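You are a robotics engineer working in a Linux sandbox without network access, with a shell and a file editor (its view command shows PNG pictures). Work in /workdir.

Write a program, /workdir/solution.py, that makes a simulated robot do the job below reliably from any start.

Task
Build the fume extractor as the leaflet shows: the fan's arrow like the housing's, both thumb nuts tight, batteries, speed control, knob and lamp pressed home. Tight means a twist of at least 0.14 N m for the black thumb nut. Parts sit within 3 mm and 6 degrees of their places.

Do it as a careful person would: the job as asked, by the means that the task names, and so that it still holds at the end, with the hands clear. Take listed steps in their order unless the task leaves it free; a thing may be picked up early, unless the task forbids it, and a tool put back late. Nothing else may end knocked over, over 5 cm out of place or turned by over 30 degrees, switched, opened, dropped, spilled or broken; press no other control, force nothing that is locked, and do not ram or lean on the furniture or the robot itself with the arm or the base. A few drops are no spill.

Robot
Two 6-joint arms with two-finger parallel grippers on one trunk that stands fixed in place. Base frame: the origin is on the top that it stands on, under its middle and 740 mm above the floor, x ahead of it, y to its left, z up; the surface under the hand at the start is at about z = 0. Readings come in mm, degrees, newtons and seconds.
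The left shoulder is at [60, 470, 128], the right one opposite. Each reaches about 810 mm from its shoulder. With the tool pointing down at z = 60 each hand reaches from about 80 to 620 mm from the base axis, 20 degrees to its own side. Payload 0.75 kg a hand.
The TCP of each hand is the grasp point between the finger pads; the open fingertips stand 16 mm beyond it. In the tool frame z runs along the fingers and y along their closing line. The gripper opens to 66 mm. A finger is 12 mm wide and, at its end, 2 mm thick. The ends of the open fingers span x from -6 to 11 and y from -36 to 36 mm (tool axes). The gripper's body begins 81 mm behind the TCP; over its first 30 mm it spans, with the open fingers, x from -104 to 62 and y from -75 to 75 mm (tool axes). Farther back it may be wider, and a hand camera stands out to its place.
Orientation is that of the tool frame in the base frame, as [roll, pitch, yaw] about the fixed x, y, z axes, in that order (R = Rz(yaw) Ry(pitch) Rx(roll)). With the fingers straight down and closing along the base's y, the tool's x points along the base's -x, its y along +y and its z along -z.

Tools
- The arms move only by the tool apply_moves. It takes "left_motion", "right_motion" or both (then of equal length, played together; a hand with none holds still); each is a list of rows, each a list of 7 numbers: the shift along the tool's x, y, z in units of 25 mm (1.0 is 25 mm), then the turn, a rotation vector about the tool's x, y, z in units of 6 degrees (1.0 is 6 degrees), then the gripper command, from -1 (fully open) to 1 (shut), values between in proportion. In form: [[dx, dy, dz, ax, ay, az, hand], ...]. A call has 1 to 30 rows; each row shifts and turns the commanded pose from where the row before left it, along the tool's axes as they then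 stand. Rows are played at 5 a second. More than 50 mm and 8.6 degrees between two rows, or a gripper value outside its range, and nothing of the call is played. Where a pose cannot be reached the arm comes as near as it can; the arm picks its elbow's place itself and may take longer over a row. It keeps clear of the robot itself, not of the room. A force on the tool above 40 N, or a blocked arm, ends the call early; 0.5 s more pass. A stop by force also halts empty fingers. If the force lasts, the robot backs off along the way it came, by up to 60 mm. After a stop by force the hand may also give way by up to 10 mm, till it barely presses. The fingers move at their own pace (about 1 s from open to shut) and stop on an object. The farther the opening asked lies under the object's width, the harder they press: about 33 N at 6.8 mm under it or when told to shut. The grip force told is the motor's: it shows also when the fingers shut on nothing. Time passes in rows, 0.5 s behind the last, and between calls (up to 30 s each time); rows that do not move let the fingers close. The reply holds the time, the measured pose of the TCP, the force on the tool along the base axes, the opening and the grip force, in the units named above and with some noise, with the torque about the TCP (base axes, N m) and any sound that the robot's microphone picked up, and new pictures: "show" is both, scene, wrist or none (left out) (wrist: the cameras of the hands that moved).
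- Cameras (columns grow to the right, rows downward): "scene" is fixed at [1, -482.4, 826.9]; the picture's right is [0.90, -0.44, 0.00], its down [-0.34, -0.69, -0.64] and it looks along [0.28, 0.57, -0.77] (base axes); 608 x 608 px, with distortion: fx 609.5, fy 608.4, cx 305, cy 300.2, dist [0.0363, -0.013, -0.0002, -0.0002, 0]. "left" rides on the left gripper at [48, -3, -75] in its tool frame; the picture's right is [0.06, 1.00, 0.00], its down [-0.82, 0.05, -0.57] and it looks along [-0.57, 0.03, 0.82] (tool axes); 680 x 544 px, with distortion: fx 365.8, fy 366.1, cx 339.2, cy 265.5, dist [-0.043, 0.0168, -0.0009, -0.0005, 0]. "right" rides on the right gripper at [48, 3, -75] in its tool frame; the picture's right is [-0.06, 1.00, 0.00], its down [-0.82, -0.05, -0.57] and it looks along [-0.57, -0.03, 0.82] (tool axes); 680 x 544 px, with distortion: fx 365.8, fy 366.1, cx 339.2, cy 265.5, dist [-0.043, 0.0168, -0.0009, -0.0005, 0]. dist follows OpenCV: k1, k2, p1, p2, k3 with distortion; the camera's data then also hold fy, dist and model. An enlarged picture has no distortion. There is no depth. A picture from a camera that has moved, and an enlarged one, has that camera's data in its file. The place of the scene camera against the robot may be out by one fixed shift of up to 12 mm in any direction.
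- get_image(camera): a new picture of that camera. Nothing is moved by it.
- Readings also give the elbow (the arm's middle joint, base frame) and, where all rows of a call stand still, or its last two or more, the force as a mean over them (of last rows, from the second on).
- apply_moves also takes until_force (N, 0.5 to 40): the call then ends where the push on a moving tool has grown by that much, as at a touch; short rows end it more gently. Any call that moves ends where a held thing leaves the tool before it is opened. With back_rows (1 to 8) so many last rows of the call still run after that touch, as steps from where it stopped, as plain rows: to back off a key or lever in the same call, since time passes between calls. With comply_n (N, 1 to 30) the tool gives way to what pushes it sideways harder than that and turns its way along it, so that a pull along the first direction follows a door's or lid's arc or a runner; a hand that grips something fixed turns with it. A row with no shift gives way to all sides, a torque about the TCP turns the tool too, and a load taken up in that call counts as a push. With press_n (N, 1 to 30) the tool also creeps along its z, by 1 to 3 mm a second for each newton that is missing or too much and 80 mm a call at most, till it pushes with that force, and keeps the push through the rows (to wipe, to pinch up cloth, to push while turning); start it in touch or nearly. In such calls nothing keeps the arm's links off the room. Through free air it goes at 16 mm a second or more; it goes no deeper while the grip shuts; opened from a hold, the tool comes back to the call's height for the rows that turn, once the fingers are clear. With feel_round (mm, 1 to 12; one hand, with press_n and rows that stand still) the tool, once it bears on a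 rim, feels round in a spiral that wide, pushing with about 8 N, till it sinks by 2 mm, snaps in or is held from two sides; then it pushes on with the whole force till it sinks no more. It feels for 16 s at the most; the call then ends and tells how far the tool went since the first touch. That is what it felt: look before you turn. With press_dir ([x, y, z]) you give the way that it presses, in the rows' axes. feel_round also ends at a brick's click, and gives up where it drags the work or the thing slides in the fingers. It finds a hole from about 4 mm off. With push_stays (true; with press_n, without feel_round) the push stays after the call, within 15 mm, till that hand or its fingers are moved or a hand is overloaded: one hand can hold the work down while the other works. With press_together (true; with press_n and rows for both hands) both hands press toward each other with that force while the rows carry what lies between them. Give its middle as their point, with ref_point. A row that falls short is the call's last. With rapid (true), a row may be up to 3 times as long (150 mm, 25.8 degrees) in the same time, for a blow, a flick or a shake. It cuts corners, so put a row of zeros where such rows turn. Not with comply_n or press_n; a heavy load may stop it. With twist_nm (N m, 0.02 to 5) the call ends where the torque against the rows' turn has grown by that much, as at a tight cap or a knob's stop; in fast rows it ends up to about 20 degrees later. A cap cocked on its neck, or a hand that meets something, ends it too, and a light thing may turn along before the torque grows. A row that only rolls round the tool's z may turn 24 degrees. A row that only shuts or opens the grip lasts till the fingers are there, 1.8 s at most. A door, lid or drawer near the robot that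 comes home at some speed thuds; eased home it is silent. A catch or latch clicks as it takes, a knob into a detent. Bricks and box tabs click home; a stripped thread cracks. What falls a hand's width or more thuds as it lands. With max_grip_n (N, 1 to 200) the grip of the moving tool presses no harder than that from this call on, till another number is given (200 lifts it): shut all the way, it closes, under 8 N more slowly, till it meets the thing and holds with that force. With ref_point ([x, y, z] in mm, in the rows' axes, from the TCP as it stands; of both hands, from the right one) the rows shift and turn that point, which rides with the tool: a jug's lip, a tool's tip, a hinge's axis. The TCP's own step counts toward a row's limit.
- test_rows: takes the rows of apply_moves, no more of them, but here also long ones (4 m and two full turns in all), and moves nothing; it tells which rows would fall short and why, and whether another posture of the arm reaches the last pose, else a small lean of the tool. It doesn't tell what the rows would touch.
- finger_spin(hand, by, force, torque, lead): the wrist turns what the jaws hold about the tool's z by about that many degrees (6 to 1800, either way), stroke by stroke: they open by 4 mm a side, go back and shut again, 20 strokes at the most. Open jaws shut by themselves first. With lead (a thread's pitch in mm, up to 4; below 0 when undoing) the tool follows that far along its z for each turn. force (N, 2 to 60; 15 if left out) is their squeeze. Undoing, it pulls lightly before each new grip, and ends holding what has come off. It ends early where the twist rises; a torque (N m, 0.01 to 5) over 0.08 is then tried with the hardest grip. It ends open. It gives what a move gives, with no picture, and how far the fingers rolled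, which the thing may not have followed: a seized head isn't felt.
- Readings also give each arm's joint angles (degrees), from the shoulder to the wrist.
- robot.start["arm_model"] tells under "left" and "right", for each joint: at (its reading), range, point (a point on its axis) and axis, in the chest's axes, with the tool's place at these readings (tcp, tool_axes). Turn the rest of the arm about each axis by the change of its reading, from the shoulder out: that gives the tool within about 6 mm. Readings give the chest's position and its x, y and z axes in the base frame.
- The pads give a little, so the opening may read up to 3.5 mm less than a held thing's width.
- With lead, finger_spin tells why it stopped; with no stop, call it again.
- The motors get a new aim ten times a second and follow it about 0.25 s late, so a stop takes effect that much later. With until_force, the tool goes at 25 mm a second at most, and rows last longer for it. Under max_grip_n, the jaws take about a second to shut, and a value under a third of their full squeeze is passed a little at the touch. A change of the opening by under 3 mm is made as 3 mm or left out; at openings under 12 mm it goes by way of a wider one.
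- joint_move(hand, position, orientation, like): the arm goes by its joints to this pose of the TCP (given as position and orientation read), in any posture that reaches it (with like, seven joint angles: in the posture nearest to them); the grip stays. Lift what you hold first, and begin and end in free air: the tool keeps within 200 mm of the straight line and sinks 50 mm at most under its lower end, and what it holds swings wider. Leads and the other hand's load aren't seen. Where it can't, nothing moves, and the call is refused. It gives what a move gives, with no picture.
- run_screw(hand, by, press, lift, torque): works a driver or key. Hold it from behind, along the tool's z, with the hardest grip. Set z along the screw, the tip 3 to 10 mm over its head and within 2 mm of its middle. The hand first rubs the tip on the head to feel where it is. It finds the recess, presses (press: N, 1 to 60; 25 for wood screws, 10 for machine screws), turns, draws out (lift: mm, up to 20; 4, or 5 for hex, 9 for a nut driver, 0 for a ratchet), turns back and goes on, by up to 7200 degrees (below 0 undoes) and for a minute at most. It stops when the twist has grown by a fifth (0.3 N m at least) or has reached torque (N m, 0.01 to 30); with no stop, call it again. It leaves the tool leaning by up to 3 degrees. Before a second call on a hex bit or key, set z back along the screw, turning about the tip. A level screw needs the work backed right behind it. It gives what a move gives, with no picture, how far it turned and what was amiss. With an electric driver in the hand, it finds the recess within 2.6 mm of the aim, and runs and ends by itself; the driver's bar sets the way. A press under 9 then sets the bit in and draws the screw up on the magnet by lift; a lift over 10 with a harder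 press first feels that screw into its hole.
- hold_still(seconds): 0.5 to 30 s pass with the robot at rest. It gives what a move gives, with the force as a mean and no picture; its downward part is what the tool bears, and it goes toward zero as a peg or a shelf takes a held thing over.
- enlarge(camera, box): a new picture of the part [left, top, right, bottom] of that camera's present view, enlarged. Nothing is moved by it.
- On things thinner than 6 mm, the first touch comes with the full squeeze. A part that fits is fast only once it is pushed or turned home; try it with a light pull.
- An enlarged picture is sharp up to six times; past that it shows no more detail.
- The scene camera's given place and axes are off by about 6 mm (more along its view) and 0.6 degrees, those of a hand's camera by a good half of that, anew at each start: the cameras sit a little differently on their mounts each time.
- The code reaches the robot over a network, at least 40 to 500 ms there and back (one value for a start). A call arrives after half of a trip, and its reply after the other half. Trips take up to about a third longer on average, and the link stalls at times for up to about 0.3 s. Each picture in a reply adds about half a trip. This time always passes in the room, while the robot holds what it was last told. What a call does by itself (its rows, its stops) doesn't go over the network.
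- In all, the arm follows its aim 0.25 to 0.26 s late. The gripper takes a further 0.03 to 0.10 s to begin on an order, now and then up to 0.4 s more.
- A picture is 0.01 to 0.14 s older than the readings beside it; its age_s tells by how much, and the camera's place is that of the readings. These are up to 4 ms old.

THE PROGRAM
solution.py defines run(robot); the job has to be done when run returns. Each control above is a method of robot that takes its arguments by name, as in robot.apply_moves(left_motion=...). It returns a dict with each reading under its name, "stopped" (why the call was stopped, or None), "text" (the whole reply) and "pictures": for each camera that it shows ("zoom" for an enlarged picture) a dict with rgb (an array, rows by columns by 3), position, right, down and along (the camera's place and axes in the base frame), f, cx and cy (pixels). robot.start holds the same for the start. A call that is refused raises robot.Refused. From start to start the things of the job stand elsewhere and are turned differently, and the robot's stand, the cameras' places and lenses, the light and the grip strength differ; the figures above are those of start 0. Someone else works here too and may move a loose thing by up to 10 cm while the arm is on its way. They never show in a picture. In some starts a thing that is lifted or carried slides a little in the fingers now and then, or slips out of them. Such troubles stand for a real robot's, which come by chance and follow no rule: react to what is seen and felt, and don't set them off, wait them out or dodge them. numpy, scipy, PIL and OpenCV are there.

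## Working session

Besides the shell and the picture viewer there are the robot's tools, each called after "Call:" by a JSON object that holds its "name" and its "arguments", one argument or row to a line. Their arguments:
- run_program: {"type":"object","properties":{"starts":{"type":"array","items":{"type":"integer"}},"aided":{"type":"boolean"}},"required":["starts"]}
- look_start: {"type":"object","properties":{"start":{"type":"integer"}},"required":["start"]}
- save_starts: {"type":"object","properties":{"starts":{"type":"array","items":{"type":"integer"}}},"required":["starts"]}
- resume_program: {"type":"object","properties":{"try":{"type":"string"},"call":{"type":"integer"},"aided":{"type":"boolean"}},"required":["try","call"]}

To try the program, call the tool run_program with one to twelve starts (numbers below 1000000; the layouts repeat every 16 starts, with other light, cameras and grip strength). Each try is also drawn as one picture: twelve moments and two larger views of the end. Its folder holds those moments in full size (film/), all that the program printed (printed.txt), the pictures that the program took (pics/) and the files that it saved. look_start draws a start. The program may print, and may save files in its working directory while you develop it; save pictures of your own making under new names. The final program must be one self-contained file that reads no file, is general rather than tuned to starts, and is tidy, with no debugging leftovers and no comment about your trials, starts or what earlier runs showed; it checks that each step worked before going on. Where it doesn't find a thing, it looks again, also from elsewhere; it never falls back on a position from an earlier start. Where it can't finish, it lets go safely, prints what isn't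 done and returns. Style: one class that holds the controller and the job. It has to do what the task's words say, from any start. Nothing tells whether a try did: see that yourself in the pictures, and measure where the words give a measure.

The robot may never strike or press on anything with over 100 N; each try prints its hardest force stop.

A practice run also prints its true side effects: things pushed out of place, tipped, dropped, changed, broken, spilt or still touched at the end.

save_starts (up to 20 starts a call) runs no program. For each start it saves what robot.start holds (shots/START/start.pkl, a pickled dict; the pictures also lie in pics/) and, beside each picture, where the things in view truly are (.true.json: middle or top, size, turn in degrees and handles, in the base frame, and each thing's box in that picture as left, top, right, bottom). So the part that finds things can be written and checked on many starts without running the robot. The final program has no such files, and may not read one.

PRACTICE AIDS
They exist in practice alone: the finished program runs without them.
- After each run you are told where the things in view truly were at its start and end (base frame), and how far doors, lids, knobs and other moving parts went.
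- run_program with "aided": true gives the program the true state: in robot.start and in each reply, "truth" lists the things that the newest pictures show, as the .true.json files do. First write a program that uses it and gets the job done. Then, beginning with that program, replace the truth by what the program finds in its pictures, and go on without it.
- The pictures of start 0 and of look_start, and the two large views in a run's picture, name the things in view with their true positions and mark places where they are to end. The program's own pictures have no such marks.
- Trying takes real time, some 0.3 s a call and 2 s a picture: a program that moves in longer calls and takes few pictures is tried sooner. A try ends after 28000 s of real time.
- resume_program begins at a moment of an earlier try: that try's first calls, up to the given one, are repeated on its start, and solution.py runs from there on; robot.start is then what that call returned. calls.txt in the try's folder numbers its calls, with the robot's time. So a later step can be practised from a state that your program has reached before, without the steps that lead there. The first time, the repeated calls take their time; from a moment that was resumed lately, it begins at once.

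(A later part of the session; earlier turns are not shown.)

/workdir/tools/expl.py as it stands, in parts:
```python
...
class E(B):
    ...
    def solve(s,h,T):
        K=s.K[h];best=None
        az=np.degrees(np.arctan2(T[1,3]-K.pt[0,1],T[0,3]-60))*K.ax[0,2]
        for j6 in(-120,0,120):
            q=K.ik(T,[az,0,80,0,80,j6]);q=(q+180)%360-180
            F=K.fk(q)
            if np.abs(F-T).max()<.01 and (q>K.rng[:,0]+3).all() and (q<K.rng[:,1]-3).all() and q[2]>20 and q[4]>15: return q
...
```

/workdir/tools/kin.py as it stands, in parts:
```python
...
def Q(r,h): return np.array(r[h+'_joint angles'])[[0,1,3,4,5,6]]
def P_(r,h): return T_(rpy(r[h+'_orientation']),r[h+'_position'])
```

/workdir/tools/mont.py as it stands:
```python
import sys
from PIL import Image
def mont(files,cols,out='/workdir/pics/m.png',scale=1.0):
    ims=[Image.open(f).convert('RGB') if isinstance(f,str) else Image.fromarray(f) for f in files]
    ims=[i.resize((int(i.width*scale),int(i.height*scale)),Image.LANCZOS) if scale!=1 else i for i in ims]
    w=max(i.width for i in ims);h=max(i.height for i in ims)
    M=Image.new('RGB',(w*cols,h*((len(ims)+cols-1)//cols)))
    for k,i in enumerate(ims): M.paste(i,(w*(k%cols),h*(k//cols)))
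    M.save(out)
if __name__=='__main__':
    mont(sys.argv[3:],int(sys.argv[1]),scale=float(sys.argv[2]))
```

```bash
mkdir -p /workdir/src; cd /workdir/src; cat > 10_maths.py <<'EOF'
"""Builds the fume extractor: finds the parts with the cameras, plans the grasps and fits part after part."""
import itertools
from types import SimpleNamespace as Record

import cv2
import numpy as np
from scipy import ndimage, optimize
from scipy.spatial import cKDTree
from scipy.spatial.transform import Rotation

# ---------------------------------------------------------------- poses (4 x 4 matrices, mm and degrees)

RAD = np.pi / 180
X, Y, Z = np.eye(3)


def unit(v):
    return v / np.maximum(np.linalg.norm(v, axis=-1, keepdims=True), 1e-12)


def turn(vector):
    return cv2.Rodrigues(np.asarray(vector, float) * RAD)[0]


def turn_vector(rotation):
    return Rotation.from_matrix(rotation[:3, :3]).as_rotvec() / RAD


def pose(place=(0, 0, 0), rotation=None):
    result = np.eye(4)
    result[:3, 3] = place
    if rotation is not None:
        result[:3, :3] = rotation
    return result


def turned(vector):
    return pose(rotation=turn(vector))


def inverse(a):
    return pose(-a[:3, :3].T @ a[:3, 3], a[:3, :3].T)


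def carry(a, points):
    return np.asarray(points, float) @ a[:3, :3].T + a[:3, 3]


def shifted(a, by):
    return pose(by) @ a


def nudged(a, step, pivot=None):
    """Pose a, turned by step[3:] about the pivot (its own origin if none) and shifted by step[:3]."""
    pivot = a[:3, 3] if pivot is None else pivot
    rotation = turn(step[3:])
    return pose(pivot - rotation @ pivot + step[:3], rotation) @ a


def difference(a, b, pivot=None):
    """The step that nudges b onto a."""
    pivot = b[:3, 3] if pivot is None else pivot
    change = a @ inverse(b)
    return np.r_[carry(change, pivot) - pivot, turn_vector(change)]


def angle_between(a, b):
    return np.arccos(np.clip(unit(a) @ unit(b), -1, 1)) / RAD


def swing(a, b):
    """The smallest rotation that takes direction a to direction b."""
    axis = np.cross(a, b)
    if np.linalg.norm(axis) < 1e-9:
        axis = np.cross(a, [0.36, 0.48, 0.8])
    return turn(unit(axis) * angle_between(a, b))


EOF
cat > 20_solids.py <<'EOF'
# ---------------------------------------------------------------- solids

TONES = {
    "board": (150, 185, 150), "table": (195, 190, 185), "housing": (72, 76, 84), "black": (28, 27, 26),
    "yellow": (225, 175, 20), "orange": (225, 110, 25), "red": (205, 45, 35), "blue": (45, 105, 185),
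    "white": (235, 230, 215), "green": (55, 185, 65), "steel": (185, 180, 172), "fleece": (170, 165, 155),
}
TONE = {name: index for index, name in enumerate(TONES)}
TONE_RGB = np.array(list(TONES.values()), float)


def rectangle(x0, x1, y0, y1, z):
    return np.array([[x0, y0, z], [x1, y0, z], [x1, y1, z], [x0, y1, z]], float)


def circle(radius, z, x=0.0, y=0.0, count=36):
    angles = np.arange(count) * 2 * np.pi / count
    return np.c_[x + radius * np.cos(angles), y + radius * np.sin(angles), np.full(count, float(z))]


def loft(rings, tone, traced=True):
    """A convex solid through a stack of rings. Rings of many corners make it round."""
    rings = np.array(rings, float)
    middle = rings.reshape(-1, 3).mean(0)
    onward = np.roll(rings, -1, axis=1)

    def outward(normals, points):
        return unit(normals) * np.where(((points - middle) * normals).sum(-1, keepdims=True) < 0, -1, 1)

    centres = (rings[:-1] + rings[1:] + onward[:-1] + onward[1:]) / 4
    sides = outward(np.cross(onward[1:] - rings[:-1], rings[1:] - onward[:-1]), centres)
    ends = rings[[0, -1]].mean(1)
    caps = outward(np.cross(rings[[0, -1]] - ends[:, None], onward[[0, -1]] - ends[:, None]).sum(1), ends)
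    count = rings.shape[1]
    smooth = count > 12
    faces = np.concatenate([np.broadcast_to(caps[0], (1, count, 3)), sides, np.broadcast_to(caps[1], (1, count, 3))])
    around = np.stack([rings, onward, faces[:-1], faces[1:]], 2).reshape(-1, 4, 3)
    along = np.stack([rings[:-1], rings[1:], np.roll(sides, 1, axis=1), sides], 2).reshape(-1, 4, 3)
    skip = 3 if smooth else 1
    normals = np.vstack([sides[:, ::skip].reshape(-1, 3), caps])
    offsets = (normals * np.vstack([centres[:, ::skip].reshape(-1, 3), ends])).sum(1)
    edges = np.concatenate([around, along]) if traced else np.zeros((0, 4, 3))
    return Record(planes=np.c_[normals, offsets], edges=edges, tone=TONE[tone], corners=rings.reshape(-1, 3),
                  smooth=(np.arange(len(edges)) >= len(around)) & smooth, mark=False)


def box(x0, x1, y0, y1, z0, z1, tone, traced=True):
    return loft([rectangle(x0, x1, y0, y1, z0), rectangle(x0, x1, y0, y1, z1)], tone, traced)


def block(levels, tone, x=0.0, y=0.0):
    """A solid through rectangles given as (half length, half width, height)."""
    return loft([rectangle(x - a, x + a, y - b, y + b, z) for a, b, z in levels], tone)


def lathe(levels, tone, x=0.0, y=0.0, traced=True):
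    """A round solid through circles given as (radius, height)."""
    return loft([circle(r, z, x, y) for r, z in levels], tone, traced)


def mark(outline, normal, tone):
    """A flat patch of another colour on a face: a print, a hole or an inlay."""
    outline = np.array(outline, float)
    piece = loft([outline, outline + 0.06 * np.asarray(normal)], tone)
    piece.edges = piece.edges[len(outline):2 * len(outline)]
    piece.smooth, piece.mark = piece.smooth[:len(outline)], True
    return piece


def moved(piece, a):
    normals = piece.planes[:, :3] @ a[:3, :3].T
    edges = piece.edges @ a[:3, :3].T
    edges[:, :2] += a[:3, 3]
    return Record(planes=np.c_[normals, piece.planes[:, 3] + normals @ a[:3, 3]], edges=edges, tone=piece.tone,
                  corners=carry(a, piece.corners), smooth=piece.smooth, mark=piece.mark)


def shape(pieces, spacing=2.0):
    """Joins pieces into one rigid shape, with points spaced along its edges."""
    edges = np.concatenate([p.edges for p in pieces])
    owner = np.concatenate([np.full(len(p.edges), i) for i, p in enumerate(pieces)])
    lengths = np.linalg.norm(edges[:, 1] - edges[:, 0], axis=1)
    smooth = np.concatenate([p.smooth for p in pieces])
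    counts = np.maximum(1, np.round(lengths / np.maximum(spacing, lengths / 60))).astype(int)
    which = np.repeat(np.arange(len(edges)), counts)
    share = np.concatenate([(np.arange(n) + 0.5) / n for n in counts] + [np.zeros(0)])
    start, end = edges[which, 0], edges[which, 1]
    corners = np.vstack([p.corners for p in pieces])
    marks = np.array([p.mark for p in pieces])
    return Record(
        pieces=pieces, edges=edges, which=which, share=share,
        points=start + (end - start) * share[:, None], tangents=unit(end - start), faces=edges[which, 2:],
        owner=owner[which], smooth=smooth[which], marks=marks, tones=np.array([p.tone for p in pieces]),
        weights=np.minimum(1, lengths / counts / spacing)[which],
        planes=np.vstack([p.planes for p in pieces]), starts=np.cumsum([0] + [len(p.planes) for p in pieces[:-1]]),
        corners=corners, low=corners.min(0), high=corners.max(0))


def ray_hits(form, origin, rays):
    """For each ray and piece, the multiple of the ray at which it enters the piece (infinite for a miss)."""
    normals = form.planes[:, :3].astype(np.float32)
    room = (form.planes[:, 3] - form.planes[:, :3] @ origin).astype(np.float32)
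    rate = normals @ rays.T.astype(np.float32)
    rate[rate == 0] = 1e-9
    reach = room[:, None] / rate
    enter = np.maximum.reduceat(np.where(rate < 0, reach, -np.inf), form.starts)
    leave = np.minimum.reduceat(np.where(rate > 0, reach, np.inf), form.starts)
    return np.where((enter < leave) & (enter > 0), enter, np.inf).T


def cast(bodies, origin, rays):
    """Follows rays through (shape, pose) bodies: the multiple of each ray at its hit, the tone and the body."""
    nearest = np.full(len(rays), np.inf)
    tones, found = np.full(len(rays), -1), np.full(len(rays), -1)
    square = (rays * rays).sum(1)
    for index, (form, where) in enumerate(bodies):
        middle = carry(where, (form.low + form.high) / 2) - origin
        radius = np.linalg.norm(form.high - form.low) / 2
        close = np.flatnonzero(middle @ middle - (rays @ middle) ** 2 / square < radius ** 2)
        if len(close):
            hits = ray_hits(form, carry(inverse(where), origin), rays[close] @ where[:3, :3])
            piece = hits.argmin(1)
            reach = hits[np.arange(len(close)), piece]
            better = reach < nearest[close]
            close = close[better]
            nearest[close], tones[close], found[close] = reach[better], form.tones[piece[better]], index
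    return nearest, tones, found


EOF
cat > 40_vision.py <<'EOF'
# ---------------------------------------------------------------- pictures and edge fitting

def make_view(picture):
    """A picture with its lens; at is the camera's pose as the robot gives it."""
    axes = np.c_[picture["right"], picture["down"], picture["along"]]
    u, _, v = np.linalg.svd(axes)
    rgb = np.asarray(picture["rgb"])
    return Record(rgb=rgb, smooth=cv2.GaussianBlur(rgb.astype(np.float32), (0, 0), 0.7),
                  at=pose(picture["position"], u @ v), size=np.array(rgb.shape[1::-1]),
                  focal=np.array([picture["f"], picture.get("fy", picture["f"])], float),
                  centre=np.array([picture["cx"], picture["cy"]], float),
                  lens=np.array(picture.get("dist", np.zeros(5)), float), blockers=[], slopes=None)


def distort(view, flat):
    k1, k2, p1, p2, k3 = view.lens
    x, y = flat[..., 0], flat[..., 1]
    r2 = np.minimum(x * x + y * y, 2.0)
    scale = 1 + r2 * (k1 + r2 * (k2 + r2 * k3))
    return np.stack([x * scale + 2 * p1 * x * y + p2 * (r2 + 2 * x * x),
                     y * scale + p1 * (r2 + 2 * y * y) + 2 * p2 * x * y], -1)


def project(view, points):
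    local = (np.asarray(points, float) - view.at[:3, 3]) @ view.at[:3, :3]
    return distort(view, local[..., :2] / np.maximum(local[..., 2:], 1e-3)) * view.focal + view.centre


def rays_through(view, pixels):
    wanted = (np.asarray(pixels, float) - view.centre) / view.focal
    flat = wanted.copy()
    for _ in range(5):
        flat += wanted - distort(view, flat)
    return np.concatenate([flat, np.ones(flat.shape[:-1] + (1,))], -1) @ view.at[:3, :3].T


def in_picture(view, pixels, margin=0.0):
    return ((pixels >= margin) & (pixels <= view.size - 1 - margin)).all(-1)


def colours_at(view, pixels):
    grid = pixels.astype(np.float32).reshape(len(pixels), -1, 2)
    found = cv2.remap(view.smooth, grid, None, cv2.INTER_LINEAR, borderMode=cv2.BORDER_REPLICATE)
    return found.reshape(pixels.shape[:-1] + (3,))


def trace(view, form, where, others=(), limit=900):
    """The edge points of a shape that a view should show, with the change of colour across each."""
    eye = view.at[:3, 3]
    local_eye = carry(inverse(where), eye)
    facing = np.einsum("nkj,nj->nk", form.faces, unit(local_eye - form.points))
    front = facing > 0
    rim = front[:, 0] != front[:, 1]
    printed = form.marks[form.owner]
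    crease = front.all(1) & ~form.smooth & ((form.faces[:, 0] * form.faces[:, 1]).sum(1) < 0.9)
    chosen = np.flatnonzero(np.where(printed, facing[:, 1] > 0.15, rim | crease))
    pixels = project(view, carry(where, form.points[chosen]))
    chosen = chosen[in_picture(view, pixels, 4)]
    chosen = chosen[::1 + len(chosen) // (2 * limit)]
    points, tangents = carry(where, form.points[chosen]), form.tangents[chosen] @ where[:3, :3].T
    pixels = project(view, points)
    along = project(view, points + 0.1 * tangents) - pixels
    depth = (points - eye) @ view.at[:3, 2]
    length = np.linalg.norm(along, axis=1) * 10 * depth / view.focal[0]
    normals = unit(along)[:, ::-1] * [1, -1]
    bodies = [(form, where), *others]
    sides = np.stack([pixels - 0.8 * normals, pixels + 0.8 * normals])
    reach, tones, found = (a.reshape(2, -1) for a in cast(bodies, eye, rays_through(view, sides).reshape(-1, 3)))
    gap = reach - depth
    slack = 1.0 + 4 * depth / view.focal[0]
    own = (found == 0) & (np.abs(gap) < 3 * slack)
    seen = (gap.min(0) > -3 * slack) & own.any(0) & (length > 0.25) & ((gap > -0.3 * slack) | own).all(0)
    differ = tones[0] != tones[1]
    seen &= differ | (np.abs(gap).max(0) > 4 * slack) | (crease[chosen] & own.all(0))
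    if view.blockers:
        wide = np.stack([pixels - 3 * normals, pixels + 3 * normals])
        blocked = cast(view.blockers, eye, rays_through(view, wide).reshape(-1, 3))[0].reshape(2, -1)
        seen &= (blocked > depth).all(0)
    known = differ & (tones >= 0).all(0)
    change = np.where(known[:, None], TONE_RGB[tones[1]] - TONE_RGB[tones[0]], 0)
    strength = np.linalg.norm(change, axis=1)
    weights = form.weights[chosen] * np.minimum(length, 1) * np.where(differ, 1.0, 0.6)
    return Record(index=chosen[seen], local=form.points[chosen][seen], normals=normals[seen], pixels=pixels[seen],
                  change=(unit(change) * (strength > 70)[:, None])[seen], weights=weights[seen],
                  plain=(~differ)[seen], tones=tones.T[seen], own=own.T[seen])


def edge_profiles(view, edges, reach):
    """How strongly the picture shows the expected edge at half-pixel steps across each edge point."""
    steps = np.arange(-reach - 0.5, reach + 0.75, 0.5)
    line = edges.pixels[:, None] + steps[None, :, None] * edges.normals[:, None]
    aside = edges.normals[:, None, ::-1] * [1, -1]
    colours = (colours_at(view, line) + colours_at(view, line + aside) + colours_at(view, line - aside)) / 3
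    slope = (colours[:, 2:] - colours[:, :-2]) * (90 / (colours[:, 1:-1].mean(-1, keepdims=True) + 40)) ** 0.25
    signed = np.einsum("nsc,nc->ns", slope, edges.change)
    size = np.linalg.norm(slope, axis=-1)
    return steps[1:-1], np.where(edges.change.any(1)[:, None], np.where(signed > 0.3 * size, size, 0), size)


def edge_peaks(steps, profiles):
    """The local maxima of the profiles: their places to a fraction of a pixel, and their heights."""
    left, middle, right = profiles[:, :-2], profiles[:, 1:-1], profiles[:, 2:]
    peak = (middle >= left) & (middle > right) & (middle > 2.5)
    places = steps[1:-1] + 0.25 * (left - right) / np.minimum(left - 2 * middle + right, -1e-6) * peak
    return places, np.where(peak, middle, 0)


def edge_jacobian(view, points, normals, pivot):
    """How far a nudge about the pivot moves each point across its edge, in pixels."""
    local = (points - view.at[:3, 3]) @ view.at[:3, :3]
    across = normals * view.focal / local[:, 2:]
    push = np.c_[across, -(across * local[:, :2]).sum(1) / local[:, 2]] @ view.at[:3, :3].T
    return np.c_[push, np.cross(points - pivot, push) * RAD]


def fit(views, form, where, spread, others=(), prior=None, pivot=None, reaches=(6, 3), limit=900):
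    """Refines a shape's pose till its edges lie on those of the views. Spread holds it to the prior pose."""
    prior = where if prior is None else prior
    pivot = carry(where, (form.low + form.high) / 2) if pivot is None else pivot
    spread = np.asarray(spread, float)
    hold = np.diag(spread ** -2) if spread.ndim == 1 else spread
    result = Record(pose=where, score=0.0, count=0.0, information=np.zeros((6, 6)), pivot=pivot, matches=[])
    for reach in reaches:
        traces = []
        for view in views:
            edges = trace(view, form, where, others, limit)
            if len(edges.index):
                traces.append((view, edges, *edge_peaks(*edge_profiles(view, edges, reach + 1))))
        if not traces:
            return result
        for width in np.geomspace(0.6 * reach, max(0.2 * reach, 0.6), 5):
            information, pull, hits, count, matches = np.zeros((6, 6)), np.zeros(6), 0.0, 0.0, []
            for view, edges, places, heights in traces:
                points = carry(where, edges.local)
                now = ((project(view, points) - edges.pixels) * edges.normals).sum(1)
                off = places - now[:, None]
                value = heights / (heights + 12) * np.exp(-0.5 * (off / (1.5 * width)) ** 2)
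                rows, best = np.arange(len(now)), value.argmax(1)
                miss, height = off[rows, best], heights[rows, best]
                sure = height / (height + np.where(edges.plain, 3, 8))
                weight = edges.weights * sure / (1 + (miss / width) ** 2) ** 2
                jacobian = edge_jacobian(view, points, edges.normals, pivot)
                information += jacobian.T @ (jacobian * weight[:, None])
                pull += jacobian.T @ (weight * miss)
                hits += edges.weights @ (np.minimum(1, 1.5 * sure) * np.exp(-0.5 * miss ** 2))
                count += edges.weights.sum()
                matches.append(Record(view=view, edges=edges, miss=miss, weight=weight, now=now))
            step = np.linalg.solve(information + hold, pull - hold @ difference(where, prior, pivot))
            where = nudged(where, step, pivot)
        result = Record(pose=where, score=hits / count, count=count, information=information, pivot=pivot,
                        matches=matches)
    return result


def slope_maps(view):
    """For eight directions, how clearly an edge across that direction passes near each pixel."""
    if view.slopes is None:
        dx, dy = (cv2.Sobel(view.smooth, cv2.CV_32F, *order, scale=0.125) for order in ((1, 0), (0, 1)))
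        xx, xy, yy = (cv2.GaussianBlur((a * b).sum(-1), (0, 0), 0.8) for a, b in ((dx, dx), (dx, dy), (dy, dy)))
        size = np.sqrt(xx + yy)
        clear = np.clip(size / (size + 6) - 0.2, 0, None) / (xx + yy + 1e-3)
        view.slopes = np.stack([
            cv2.GaussianBlur(cv2.dilate(clear * np.maximum((xx - yy) * np.cos(a) + 2 * xy * np.sin(a), 0)
                                        .astype(np.float32), np.ones((3, 3))), (0, 0), 1.0)
            for a in np.arange(8) * np.pi / 4])
    return view.slopes


def sweep(view, form, where, others, reach, rolls=(0,), scales=(1,), keep=3):
    """Slides a shape's outline over the picture; returns the poses at which it matches best."""
    edges = trace(view, form, where, others, 300)
    if len(edges.index) < 8:
        return []
    maps = np.pad(slope_maps(view), ((0, 0), (reach, reach), (reach, reach)), constant_values=0.15)
    middle = edges.pixels.mean(0)
    found = []
    for roll, scale in itertools.product(rolls, scales):
        spin = turn([0, 0, roll])[:2, :2]
        pixels = np.round((edges.pixels - middle) @ spin.T * scale + middle).astype(int)
        bins = np.round(np.arctan2(*(edges.normals @ spin.T).T[::-1]) * 8 / np.pi).astype(int) % 8
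        total = np.zeros((2 * reach + 1, 2 * reach + 1), np.float32)
        for (u, v), k, weight in zip(np.clip(pixels, 0, view.size - 1), bins, edges.weights):
            total += weight * maps[k, v:v + 2 * reach + 1, u:u + 2 * reach + 1]
        for v, u in np.argwhere(total == ndimage.maximum_filter(total, 9)):
            found.append((total[v, u], roll, scale, np.array([u, v]) - reach))
    found.sort(key=lambda item: -item[0])
    eye, poses, taken = view.at[:3, 3], [], []
    ray = unit(rays_through(view, middle))
    distance = np.linalg.norm(carry(where, edges.local).mean(0) - eye)
    for _, roll, scale, shift in found:
        if all(np.abs(shift - other).max() > 4 for other in taken):
            taken.append(shift)
            rotation = swing(ray, unit(rays_through(view, middle + shift))) @ turn(ray * roll)
            poses.append(pose(eye - rotation @ eye, rotation) @ shifted(where, ray * distance * (1 / scale - 1)))
            if len(poses) == keep:
                break
    return poses


EOF
cat > ../tools/pm.py <<'EOF'
# parametric models for measuring
import sys,glob,pickle
for f in ('10_maths','20_solids','40_vision'): exec(open(f'/workdir/src/{f}.py').read())
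P0=dict(bz=8,fz=12,wz=96,wi=41,wo=51,hl=62,sx=-105,sy=88,sz=14,rx=36.5,rz=92,rc=1.0,rcz=3,stx=45,stz=126,str=3,
 e0=58.6,e1=53.4,e2=43.5,e3=34,e4=28,e5=11,e6=5.5,e7=-7.5,e8=-15,e9=-41.2,e10=-52.2,e11=-57.4,
 px=-78,b1=72,b2=30,bw=10.5,bl=19.5,bt=2,bh=36,bf=2.5,cy=-22,cw=15.5,cl=13.5,ch=20,ly=-70,lr=7.5,lh=24,lhr=3,g=8,gx=2,gy=3,
 at=23,ap=-23,ah=-9,az=65,aw=3,ahw=8,
 bx0=-135,bx1=145,by0=-380,by1=400,
 s1a=63,s1b=70,s1x0=-14,s1x1=38,sh=16,s2a=-106,s2b=-114,s2y=35,s3a=52,s3b=60,s3y=35,
 hx=-55,hz=20,hw=45.5,ht=5.5,y_fan=152,y_carbon=210,y_pleat=262,y_fleece=310,y_gr=355,gx2=60,
 kx=49,ky1=-152,ky2=-221,kl=24.5,kw=15.5,kz=18,kt=4,ox=-24,oy=-279,orr=10,oz=20,ohr=3.5,lx0=-127,lx1=-111,ly0=-352,ly1=-272)
def pocket(x,y,l,w,t,z0,z1,f,tone):
    out=[]
    for a,b,R in((l,w,0),(w,l,90),(l,w,180),(w,l,270)):
        rings=[rectangle(a,a+t,-b-t,b+t,z0),rectangle(a,a+t,-b-t,b+t,z1-f),rectangle(a+t-.3,a+t,-b-t,b+t,z1)] if f else [rectangle(a,a+t,-b-t,b+t,z0),rectangle(a,a+t,-b-t,b+t,z1)]
        out.append(moved(loft(rings,tone),pose((x,y,0),turn([0,0,R]))))
    return out
def housing(P):
    p=Record(**P);o=[box(-p.wi,p.wi,-p.hl,p.hl,p.bz,p.fz,'housing'),box(p.sx,-p.wo,-p.sy,p.sy,p.bz,p.sz,'housing')]
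    E=[p.hl]+[P[f'e{i}'] for i in range(12)]+[-p.hl]
    for s in(-1,1):
        o.append(box(s*p.wi,s*p.wo,-p.hl,p.hl,p.bz,p.wz,'housing'))
        for i in range(7):
            a,b=E[2*i+1],E[2*i]
            o.append(loft([rectangle(s*p.rx,s*p.wi,a,b,p.fz),rectangle(s*p.rx,s*p.wi,a,b,p.rz-p.rcz),rectangle(s*p.rx,s*p.wi,a+p.rc,b-p.rc,p.rz)],'housing'))
        o.append(lathe([(p.str,p.wz),(p.str,p.stz-1),(p.str-1,p.stz)],'steel',s*p.stx,0))
    for y in(p.b1,p.b2):
        o+=pocket(p.px,y,p.bl,p.bw,p.bt,p.sz,p.bh,p.bf,'housing')
        for s in(-1,1): o.append(mark(rectangle(p.px+s*p.g-p.gx,p.px+s*p.g+p.gx,y-p.gy,y+p.gy,p.sz),Z,'yellow'))
    o+=pocket(p.px,p.cy,p.cl,p.cw,p.bt,p.sz,p.ch,p.bf,'housing')
    o.append(lathe([(p.lr,p.sz),(p.lr,p.lh)],'steel',p.px,p.ly));o.append(mark(circle(p.lhr,p.lh,p.px,p.ly),Z,'black'))
    o.append(mark([[-p.wo,p.at,p.az-p.aw],[-p.wo,p.at,p.az+p.aw],[-p.wo,p.ah,p.az+p.aw],[-p.wo,p.ah,p.az-p.aw]],-X,'yellow'))
    o.append(mark([[-p.wo,p.ah,p.az-p.ahw],[-p.wo,p.ah,p.az+p.ahw],[-p.wo,p.ap,p.az]],-X,'yellow'))
    return o
def board(P):
    p=Record(**P);o=[box(p.bx0,p.bx1,p.by0,p.by1,0,p.bz,'board')]
    for s in(-1,1): o.append(box(p.s1x0,p.s1x1,s*p.s1a,s*p.s1b,p.bz,p.sh,'black'))
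    o.append(box(p.s2b,p.s2a,-p.s2y,p.s2y,p.bz,p.sh,'black'));o.append(box(p.s3a,p.s3b,-p.s3y,p.s3y,p.bz,p.sh,'black'))
    for x,y,t in((p.hx,p.y_fan,25),(p.hx,p.y_carbon,12),(p.hx,p.y_pleat,16),(p.hx,p.y_fleece,8),(p.hx,p.y_gr,4),(p.gx2,p.y_gr,4)):
        o.append(box(x-p.hw,x+p.hw,y-t/2-p.ht,y+t/2+p.ht,p.bz,p.hz,'black'))
    for y in(p.ky1,p.ky2): o.append(box(p.kx-p.kl,p.kx+p.kl,y-p.kw,y+p.kw,p.bz,p.kz,'black'))
    o.append(lathe([(p.orr,p.bz),(p.orr,p.oz)],'black',p.ox,p.oy))
    o.append(mark(rectangle(p.lx0,p.lx1,p.ly0,p.ly1,p.bz),Z,'yellow'))
    return o
TABLE=shape([box(-400,900,-900,900,-20,0,'table',False)])
def plate(t,tone,tt=6):
    return [box(-40,40,-t/2,t/2,0,80,tone),box(-12,12,-min(t,tt)/2,min(t,tt)/2,80,94,tone)]
def finger_hull(w):
    o=[]
    for s in(-1,1):
        o.append(loft([rectangle(-26,22,s*(w/2+3),s*(w/2+27),-52),rectangle(-3,12,s*(w/2-2.5),s*(w/2+2),17)],'black',False))
        o.append(box(-26,30,s*(w/2+3),s*(w/2+29),-80,-45,'black',False))
    return shape(o)
def draw(view,ms,scale=1):
    im=cv2.resize(view.rgb,None,fx=scale,fy=scale,interpolation=cv2.INTER_CUBIC).copy()
    for m in ms:
        if m.view is not view: continue
        px=m.edges.pixels+m.now[:,None]*m.edges.normals
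        for p,w,e,k in zip(px,m.weight,m.miss,m.edges.weights):
            c=(0,255,0) if abs(e)<1 and w>.2*k else (255,0,255)
            q=(p+.5)*scale-.5
            cv2.circle(im,(int(round(q[0]*16)),int(round(q[1]*16))),12,c,-1,cv2.LINE_AA,4)
    return im
EOF
cd ../tools; cat > ba0.py <<'EOF'
from pm import *
from kin import P_,Q
from mont import mont
import time
W=pose((333,22,0))
S=shape(housing(P0)+board(P0)+[moved(q,pose((-55,y,12))) for t,tone,y in((12,'red',210),(16,'blue',262),(8,'white',310)) for q in plate(t,tone)],3)
out=[];ims=[]
for run in('005_start7','006_start7'):
    L=pickle.load(open(f'/workdir/runs/{run}/log.pkl','rb'))
    for i,(tag,r,c) in enumerate(L):
        if tag!='view': continue
        h=list(r['pictures'])[0];v=make_view(r['pictures'][h]);v.blockers=[(finger_hull(66),P_(r,h))]
        t=time.time();O=[(TABLE,np.eye(4))]
        C=sweep(v,S,W,O,50,(-6,-3,0,3,6),(.96,1,1.04),3);t1=time.time()-t
        F=[fit([v],S,c_,[15,15,15,5,5,5],O,prior=W,pivot=v.at[:3,3],reaches=(12,6,3)) for c_ in C]
        f=max(F,key=lambda f:f.score)
        print(run,i,h,[round(g.score,2) for g in F],round(f.count),difference(f.pose,W,v.at[:3,3]).round(1),round(t1,2),round(time.time()-t,2))
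        out.append((run,i,h,inverse(f.pose)@v.at));ims.append(draw(v,f.matches))
pickle.dump(out,open('/workdir/pics/ba0.pkl','wb'));mont([ims[k] for k in(0,2,8,13,18,22,25,30,38)],3)
EOF
python3 ba0.py | awk 'NR%2==1'
```

```text
005_start7 2 left [np.float64(0.56), np.float64(0.55), np.float64(0.45)] 288 [-1.8  2.6  6.8 -1.7  1.5  2.5] 0.48 0.96
005_start7 6 left [np.float64(0.52), np.float64(0.37), np.float64(0.42)] 336 [-1.  -1.5 10.3 -1.7  2.7  1.8] 0.25 0.63
005_start7 10 left [np.float64(0.54), np.float64(0.39), np.float64(0.35)] 463 [-4.8 -0.8  5.2 -1.8  1.1  2.3] 0.27 0.8
005_start7 14 left [np.float64(0.51), np.float64(0.36), np.float64(0.36)] 366 [-2.4 -1.6  6.4 -2.   2.2  3. ] 0.28 0.83
005_start7 18 left [np.float64(0.59), np.float64(0.6), np.float64(0.6)] 379 [-3.5  0.5  2.3 -1.8  1.1  2.7] 0.3 0.98
005_start7 22 left [np.float64(0.58), np.float64(0.44), np.float64(0.58)] 499 [-0.9 -0.2  3.3 -0.9  1.   2.5] 0.23 0.82
005_start7 26 left [np.float64(0.56), np.float64(0.54), np.float64(0.32)] 492 [-1.9  6.   3.1 -3.4  0.7  3. ] 0.37 0.97
005_start7 30 left [np.float64(0.4), np.float64(0.48), np.float64(0.4)] 415 [ -1.5  -5.6 -10.5   0.8   1.5   2.6] 0.23 0.79
005_start7 34 left [np.float64(0.59), np.float64(0.5), np.float64(0.52)] 87 [  4.7 -25.3  -4.3   2.9   1.6   3.3] 0.2 0.35
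005_start7 39 right [np.float64(0.62), np.float64(0.48), np.float64(0.53)] 313 [ 0.1  4.4 -1.3 -0.8 -1.8  0.5] 0.19 0.6
005_start7 43 right [np.float64(0.52), np.float64(0.52), np.float64(0.57)] 339 [-6.   4.5  6.4 -0.6 -2.5  0.9] 0.17 0.7
005_start7 47 right [np.float64(0.59), np.float64(0.57), np.float64(0.54)] 471 [-5.6  3.9 -1.2 -0.  -2.7  0.4] 0.45 1.37
005_start7 51 right [np.float64(0.51), np.float64(0.42), np.float64(0.53)] 97 [  6.6  -7.3 -14.6   2.1   0.2   1.1] 0.28 1.04
006_start7 4 left [np.float64(0.57), np.float64(0.34), np.float64(0.31)] 302 [-2.3 -2.1  2.1 -3.3  2.6  2.8] 0.2 0.7
006_start7 8 left [np.float64(0.61), np.float64(0.6), np.float64(0.6)] 388 [-7.2  0.2 -4.5 -0.3  1.3  2.4] 0.17 0.57
006_start7 13 right [np.float64(0.51), np.float64(0.44), np.float64(0.4)] 329 [ 2.5  0.8  1.3 -0.  -0.8  1.3] 0.16 0.62
006_start7 17 right [np.float64(0.41), np.float64(0.43), np.float64(0.37)] 286 [-2.   4.3  3.7  0.4 -1.6  1.6] 0.16 0.58
006_start7 21 right [np.float64(0.48), np.float64(0.39), np.float64(0.47)] 118 [-0.3 -6.1  3.4  0.6 -2.1  0.6] 0.19 0.29
006_start7 25 right [np.float64(0.39), np.float64(0.39), np.float64(0.72)] 47 [-13.  -14.9 -32.1  -0.9  -3.4   1.8] 0.16 0.31
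006_start7 29 right [np.float64(0.66), np.float64(0.65), np.float64(0.64)] 110 [ 9.5  4.5 -6.9 -3.2  1.8  0.6] 0.22 0.48
006_start7 33 right [np.float64(0.67), np.float64(0.34), np.float64(0.33)] 167 [-0.5 -2.4  0.   0.4 -1.2  2.1] 0.24 1.05
006_start7 37 right [np.float64(0.43), np.float64(0.46), np.float64(0.35)] 493 [-2.2  0.   3.  -0.8 -1.2  1.1] 0.21 0.68
```

View /workdir/pics/m.png

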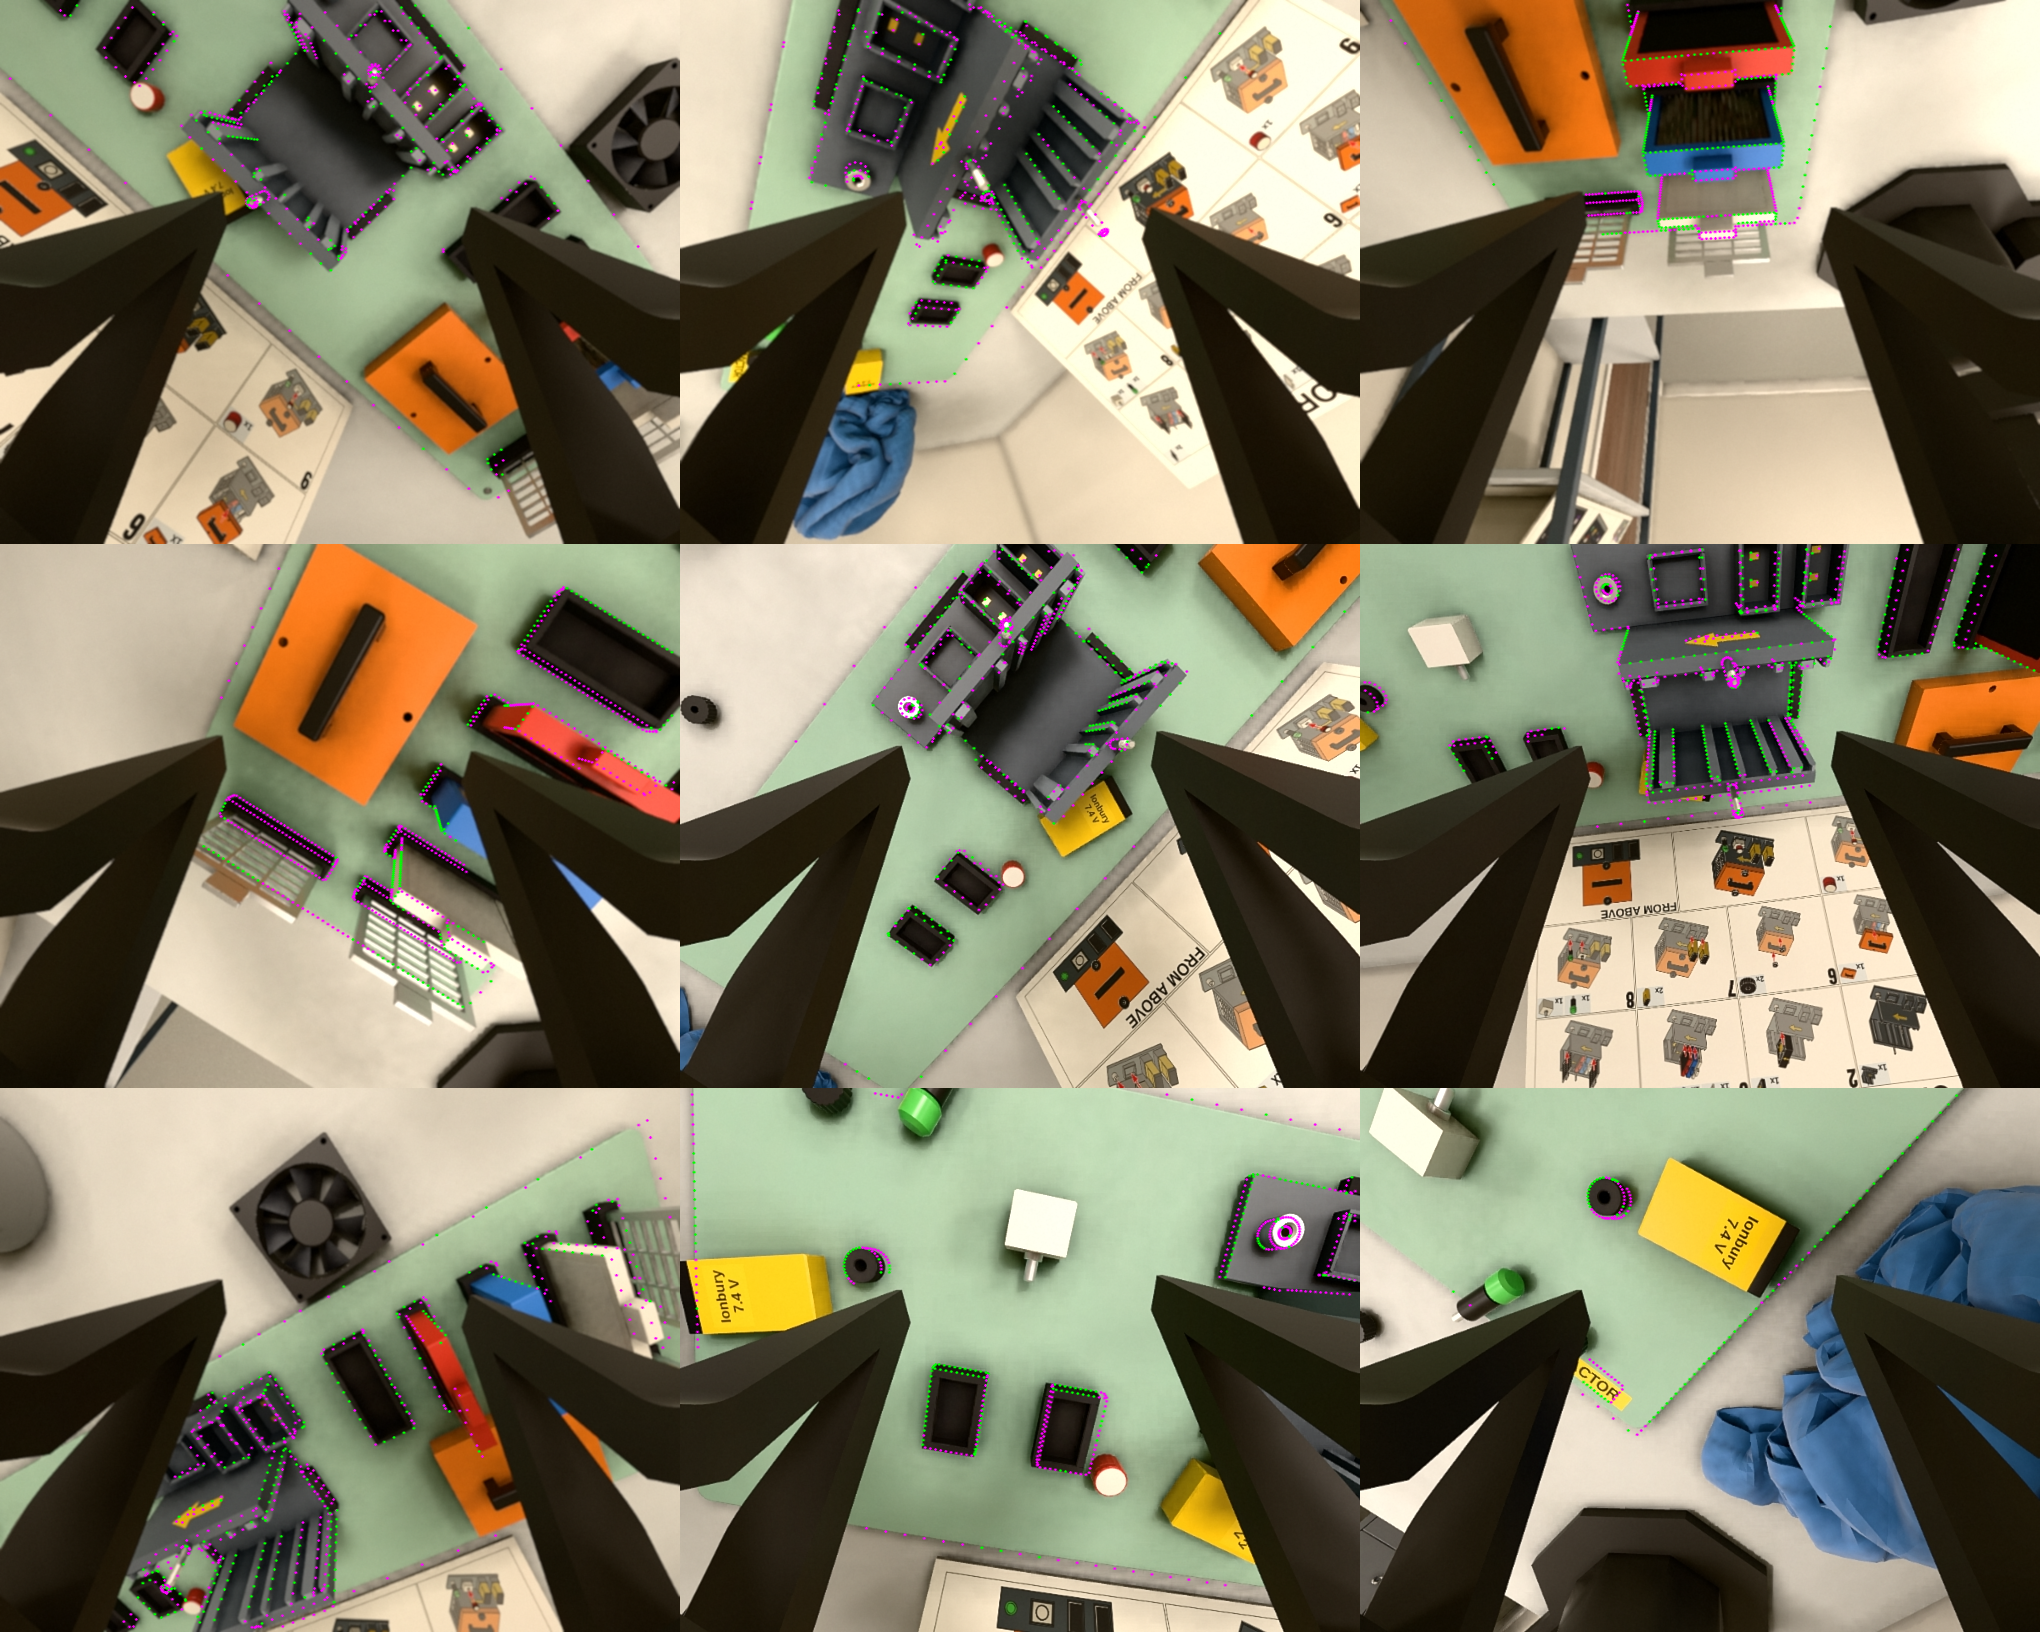

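```bash
cd /workdir/tools; cat > ba.py <<'EOF'
from pm import *
from kin import P_,Q
from mont import mont
import json
def bundle(build,P,free,shots,sched,sig=3.0,camsig=(8,8,8,2,2,2),others=None,spacing=2.5,limit=700,camlink=None):
    """shots: list of Record(views=[(view, relative pose)], C=camera pose, C0)"""
    P=dict(P);Pi=dict(P)
    for reach,widths in sched:
        S=shape(build(P),spacing)
        dE=[]
        for k in free:
            Pk=dict(P);Pk[k]+=.01
            dE.append((np.concatenate([p.edges for p in build(Pk)])[:,:2]-S.edges[:,:2])/.01)
        dE=np.array(dE).reshape(len(free),len(S.edges),2,3)
        tr=[]
        for j,s in enumerate(shots):
            for v,rel in s.views:
                v.at=s.C@rel;v.blockers=[(b,v.at@t) for b,t in v.rel_blockers]
                e=trace(v,S,np.eye(4),others or [(TABLE,np.eye(4))],limit)
                if len(e.index)<3: continue
                z=v.focal[0]/366
                w,f=S.which[e.index],S.share[e.index][None,:,None]
                tr.append((j,v,rel,e,*edge_peaks(*edge_profiles(v,e,int(reach*min(z,3))+1)),dE[:,w,0]*(1-f)+dE[:,w,1]*f,z))
        n=len(free);dp=np.zeros(n)
        for width in widths:
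            N=n+6*len(shots);H=np.zeros((N,N));g=np.zeros(N);ms=[];hit=cnt=0
            for j,v,rel,e,pl,he,D,z in tr:
                v.at=shots[j].C@rel
                pts=e.local+np.einsum('k,knj->nj',dp,D)
                now=((project(v,pts)-e.pixels)*e.normals).sum(1);off=pl-now[:,None];wd=max(width*min(z,3),.6)
                b=(he/(he+12)*np.exp(-.5*(off/(1.5*wd))**2)).argmax(1);r=np.arange(len(b));miss=off[r,b];hh=he[r,b]
                w=e.weights*hh/(hh+np.where(e.plain,3,8))/(1+(miss/wd)**2)**2
                Jc=edge_jacobian(v,pts,e.normals,shots[j].C[:3,3]);Jp=np.einsum('nj,knj->nk',Jc[:,:3],D)
                J=np.c_[Jp,-Jc];ix=np.r_[:n,n+6*j:n+6*j+6];ww=w/z
                H[np.ix_(ix,ix)]+=J.T@(J*ww[:,None]);g[ix]+=J.T@(ww*miss)
                ms.append(Record(view=v,edges=e,miss=miss,weight=w,now=now));hit+=(e.weights*(np.abs(miss)<1)*(hh>0)).sum();cnt+=e.weights.sum()
            H[:n,:n]+=np.eye(n)/sig**2;g[:n]-=(np.array([P[k]-Pi[k] for k in free])+dp)/sig**2
            for j,s in enumerate(shots):
                ix=np.arange(n+6*j,n+6*j+6);c=np.array(getattr(s,'sig',camsig),float)**-2;H[ix,ix]+=c;g[ix]-=c*difference(s.C,s.C0)
            x=np.linalg.solve(H,g);dp+=x[:n]
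            for j,s in enumerate(shots): s.C=nudged(s.C,x[n+6*j:n+6*j+6])
        for k,d in zip(free,dp): P[k]+=d
        print('reach',reach,'inliers',round(hit/cnt,3),flush=True)
    return P,ms,np.sqrt(np.diag(np.linalg.inv(H)))[:n]
def load(run,tags=('view',),W=pose((333,22,0))):
    L=pickle.load(open(f'/workdir/runs/{run}/log.pkl','rb'));out=[];FH=finger_hull(66)
    for i,(tag,r,c) in enumerate(L):
        if tag not in tags: continue
        h=list(r['pictures'])[0];v=make_view(r['pictures'][h]);C=v.at.copy();v.rel_blockers=[(FH,inverse(C)@P_(r,h))];vs=[(v,np.eye(4))]
        if i+1<len(L) and L[i+1][0]=='zoom':
            z=make_view(L[i+1][1]['pictures']['zoom']);z.rel_blockers=v.rel_blockers;vs.append((z,inverse(C)@z.at))
        out.append(Record(key=(run,i),h=h,views=vs,C=inverse(W)@C,C0=inverse(W)@C,read=inverse(W)@C,r=r,cmd=c[h]))
    return out
def lid(P):
    p=Record(**P)
    o=[box(-51,51,-62,62,0,p.dz,'orange'),box(-p.dw,p.dw,-p.dl,p.dl,p.dh0,p.dh1,'black')]
    for s in(-1,1):
        o.append(mark(circle(p.dr,p.dz,s*p.dx,0),Z,'black'));o.append(box(-p.dw2,p.dw2,s*p.dp0,s*p.dp1,p.dz,p.dh0,'black'))
    return o
if __name__=='__main__':
    shots=load('005_start7')+load('006_start7')
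    init={(a,b):C for a,b,h,C in pickle.load(open('/workdir/pics/ba0.pkl','rb'))}
    for h in('left','right'):
        D=np.array([difference(init[s.key],s.C0) for s in shots if s.h==h]);m=np.median(D,0);print(h,m.round(1))
        for s in shots:
            if s.h==h:
                s.C0=nudged(s.C0,m);d=difference(init[s.key],s.C0)
                s.C=init[s.key] if np.abs(d[:3]).max()<7 and np.abs(d[3:]).max()<1.6 else s.C0.copy()
    P=dict(P0,wz=93,rz=92,dz=18,dw=6,dl=40,dh0=34,dh1=44,dr=3.3,dx=45,dw2=6,dp0=30,dp1=40,lidx=70,lidy=235,tt=7,tw=12,fb=6,py1=210,py2=262,py3=310,py4=355,px2=60,px1=-55)
    def build(P):
        o=housing(P)+board(P)+[moved(q,pose((P['lidx'],P['lidy'],8))) for q in lid(P)]
        for t,tone,x,y in((12,'red',P['px1'],P['py1']),(16,'blue',P['px1'],P['py2']),(8,'white',P['px1'],P['py3']),(4,'steel',P['px1'],P['py4']),(4,'steel',P['px2'],P['py4'])):
            tt=P['tt'] if t>4 else 4
            o+=[box(x-40,x+40,y-t/2,y+t/2,12,92,tone),box(x-P['tw'],x+P['tw'],y-tt/2,y+tt/2,92,106,tone)]
        return o
    fixed=['bz','hl','sy','fb']
    free=[k for k in P if k not in fixed]
    P,ms,sd=bundle(build,P,free,shots,[(8,[4,3,2.5]),(6,[3,2,1.5]),(5,[2,1.5,1]),(4,[1.5,1,.8]),(3,[1,.6,.5])],camsig=(3,3,3,.8,.8,.8))
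    print(', '.join(f'{k}={P[k]:.1f}' +(f'({s:.1f})' if s>.25 else '') for k,s in zip(free,sd)))
    pickle.dump((P,{s.key:s.C for s in shots}),open('/workdir/pics/ba1.pkl','wb'))
    mont([draw(shots[k].views[1][0],ms) for k in(0,2,3,6,7,8,13,19,23)],3)
EOF
time python3 ba.py
```

```text
left [ 1.6  0.  -3.4  2.  -1.6 -2.8]
right [ 0.7 -0.8 -0.   0.6  1.6 -1.3]
reach 8 inliers 0.509
reach 6 inliers 0.672
reach 5 inliers 0.715
reach 4 inliers 0.735
reach 3 inliers 0.742
fz=13.8, wz=94.0, wi=40.7, wo=51.1, sx=-104.9, sz=17.4, rx=35.5, rz=93.9, rc=1.5, rcz=2.0, stx=44.6, stz=126.1, str=2.5, e0=57.4, e1=52.8, e2=42.4, e3=33.8, e4=27.4, e5=10.7, e6=5.3, e7=-7.2, e8=-15.2, e9=-40.8, e10=-52.7, e11=-57.4, px=-78.1, b1=71.1, b2=31.1, bw=11.6, bl=21.2, bt=0.3, bh=37.7, bf=0.0, cy=-22.4, cw=16.8, cl=13.9, ch=24.0, ly=-70.1, lr=8.0, lh=30.1, lhr=2.9, g=8.0, gx=2.1, gy=4.3, at=23.2(0.3), ap=-24.0(0.7), ah=-3.6, az=69.4, aw=5.6, ahw=14.1(0.5), bx0=-134.7, bx1=143.7, by0=-379.1(0.3), by1=400.3, s1a=62.1, s1b=71.0, s1x0=-9.9, s1x1=40.0, sh=14.8, s2a=-105.4, s2b=-114.0, s2y=34.9, s3a=51.6, s3b=60.2, s3y=35.2(0.5), hx=-55.0, hz=25.5, hw=44.4, ht=4.3, y_fan=152.1, y_carbon=210.2, y_pleat=262.3, y_fleece=310.3, y_gr=355.4, gx2=60.2, kx=50.1, ky1=-155.2, ky2=-220.2, kl=24.5, kw=15.5, kz=19.4, kt=4.0(3.0), ox=-23.0, oy=-280.1, orr=8.9, oz=19.8(0.3), ohr=3.5(3.0), lx0=-128.7, lx1=-115.6, ly0=-348.6(0.7), ly1=-276.2(0.3), dz=19.9, dw=6.8, dl=38.6, dh0=34.1, dh1=42.0, dr=2.9, dx=44.5, dw2=6.7, dp0=27.6, dp1=36.5, lidx=70.0, lidy=235.3, tt=7.9, tw=10.7, py1=210.2, py2=262.2, py3=310.2, py4=355.2, px2=60.1, px1=-55.0
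real	0m36.796s
user	0m50.799s
sys	0m1.353s
```

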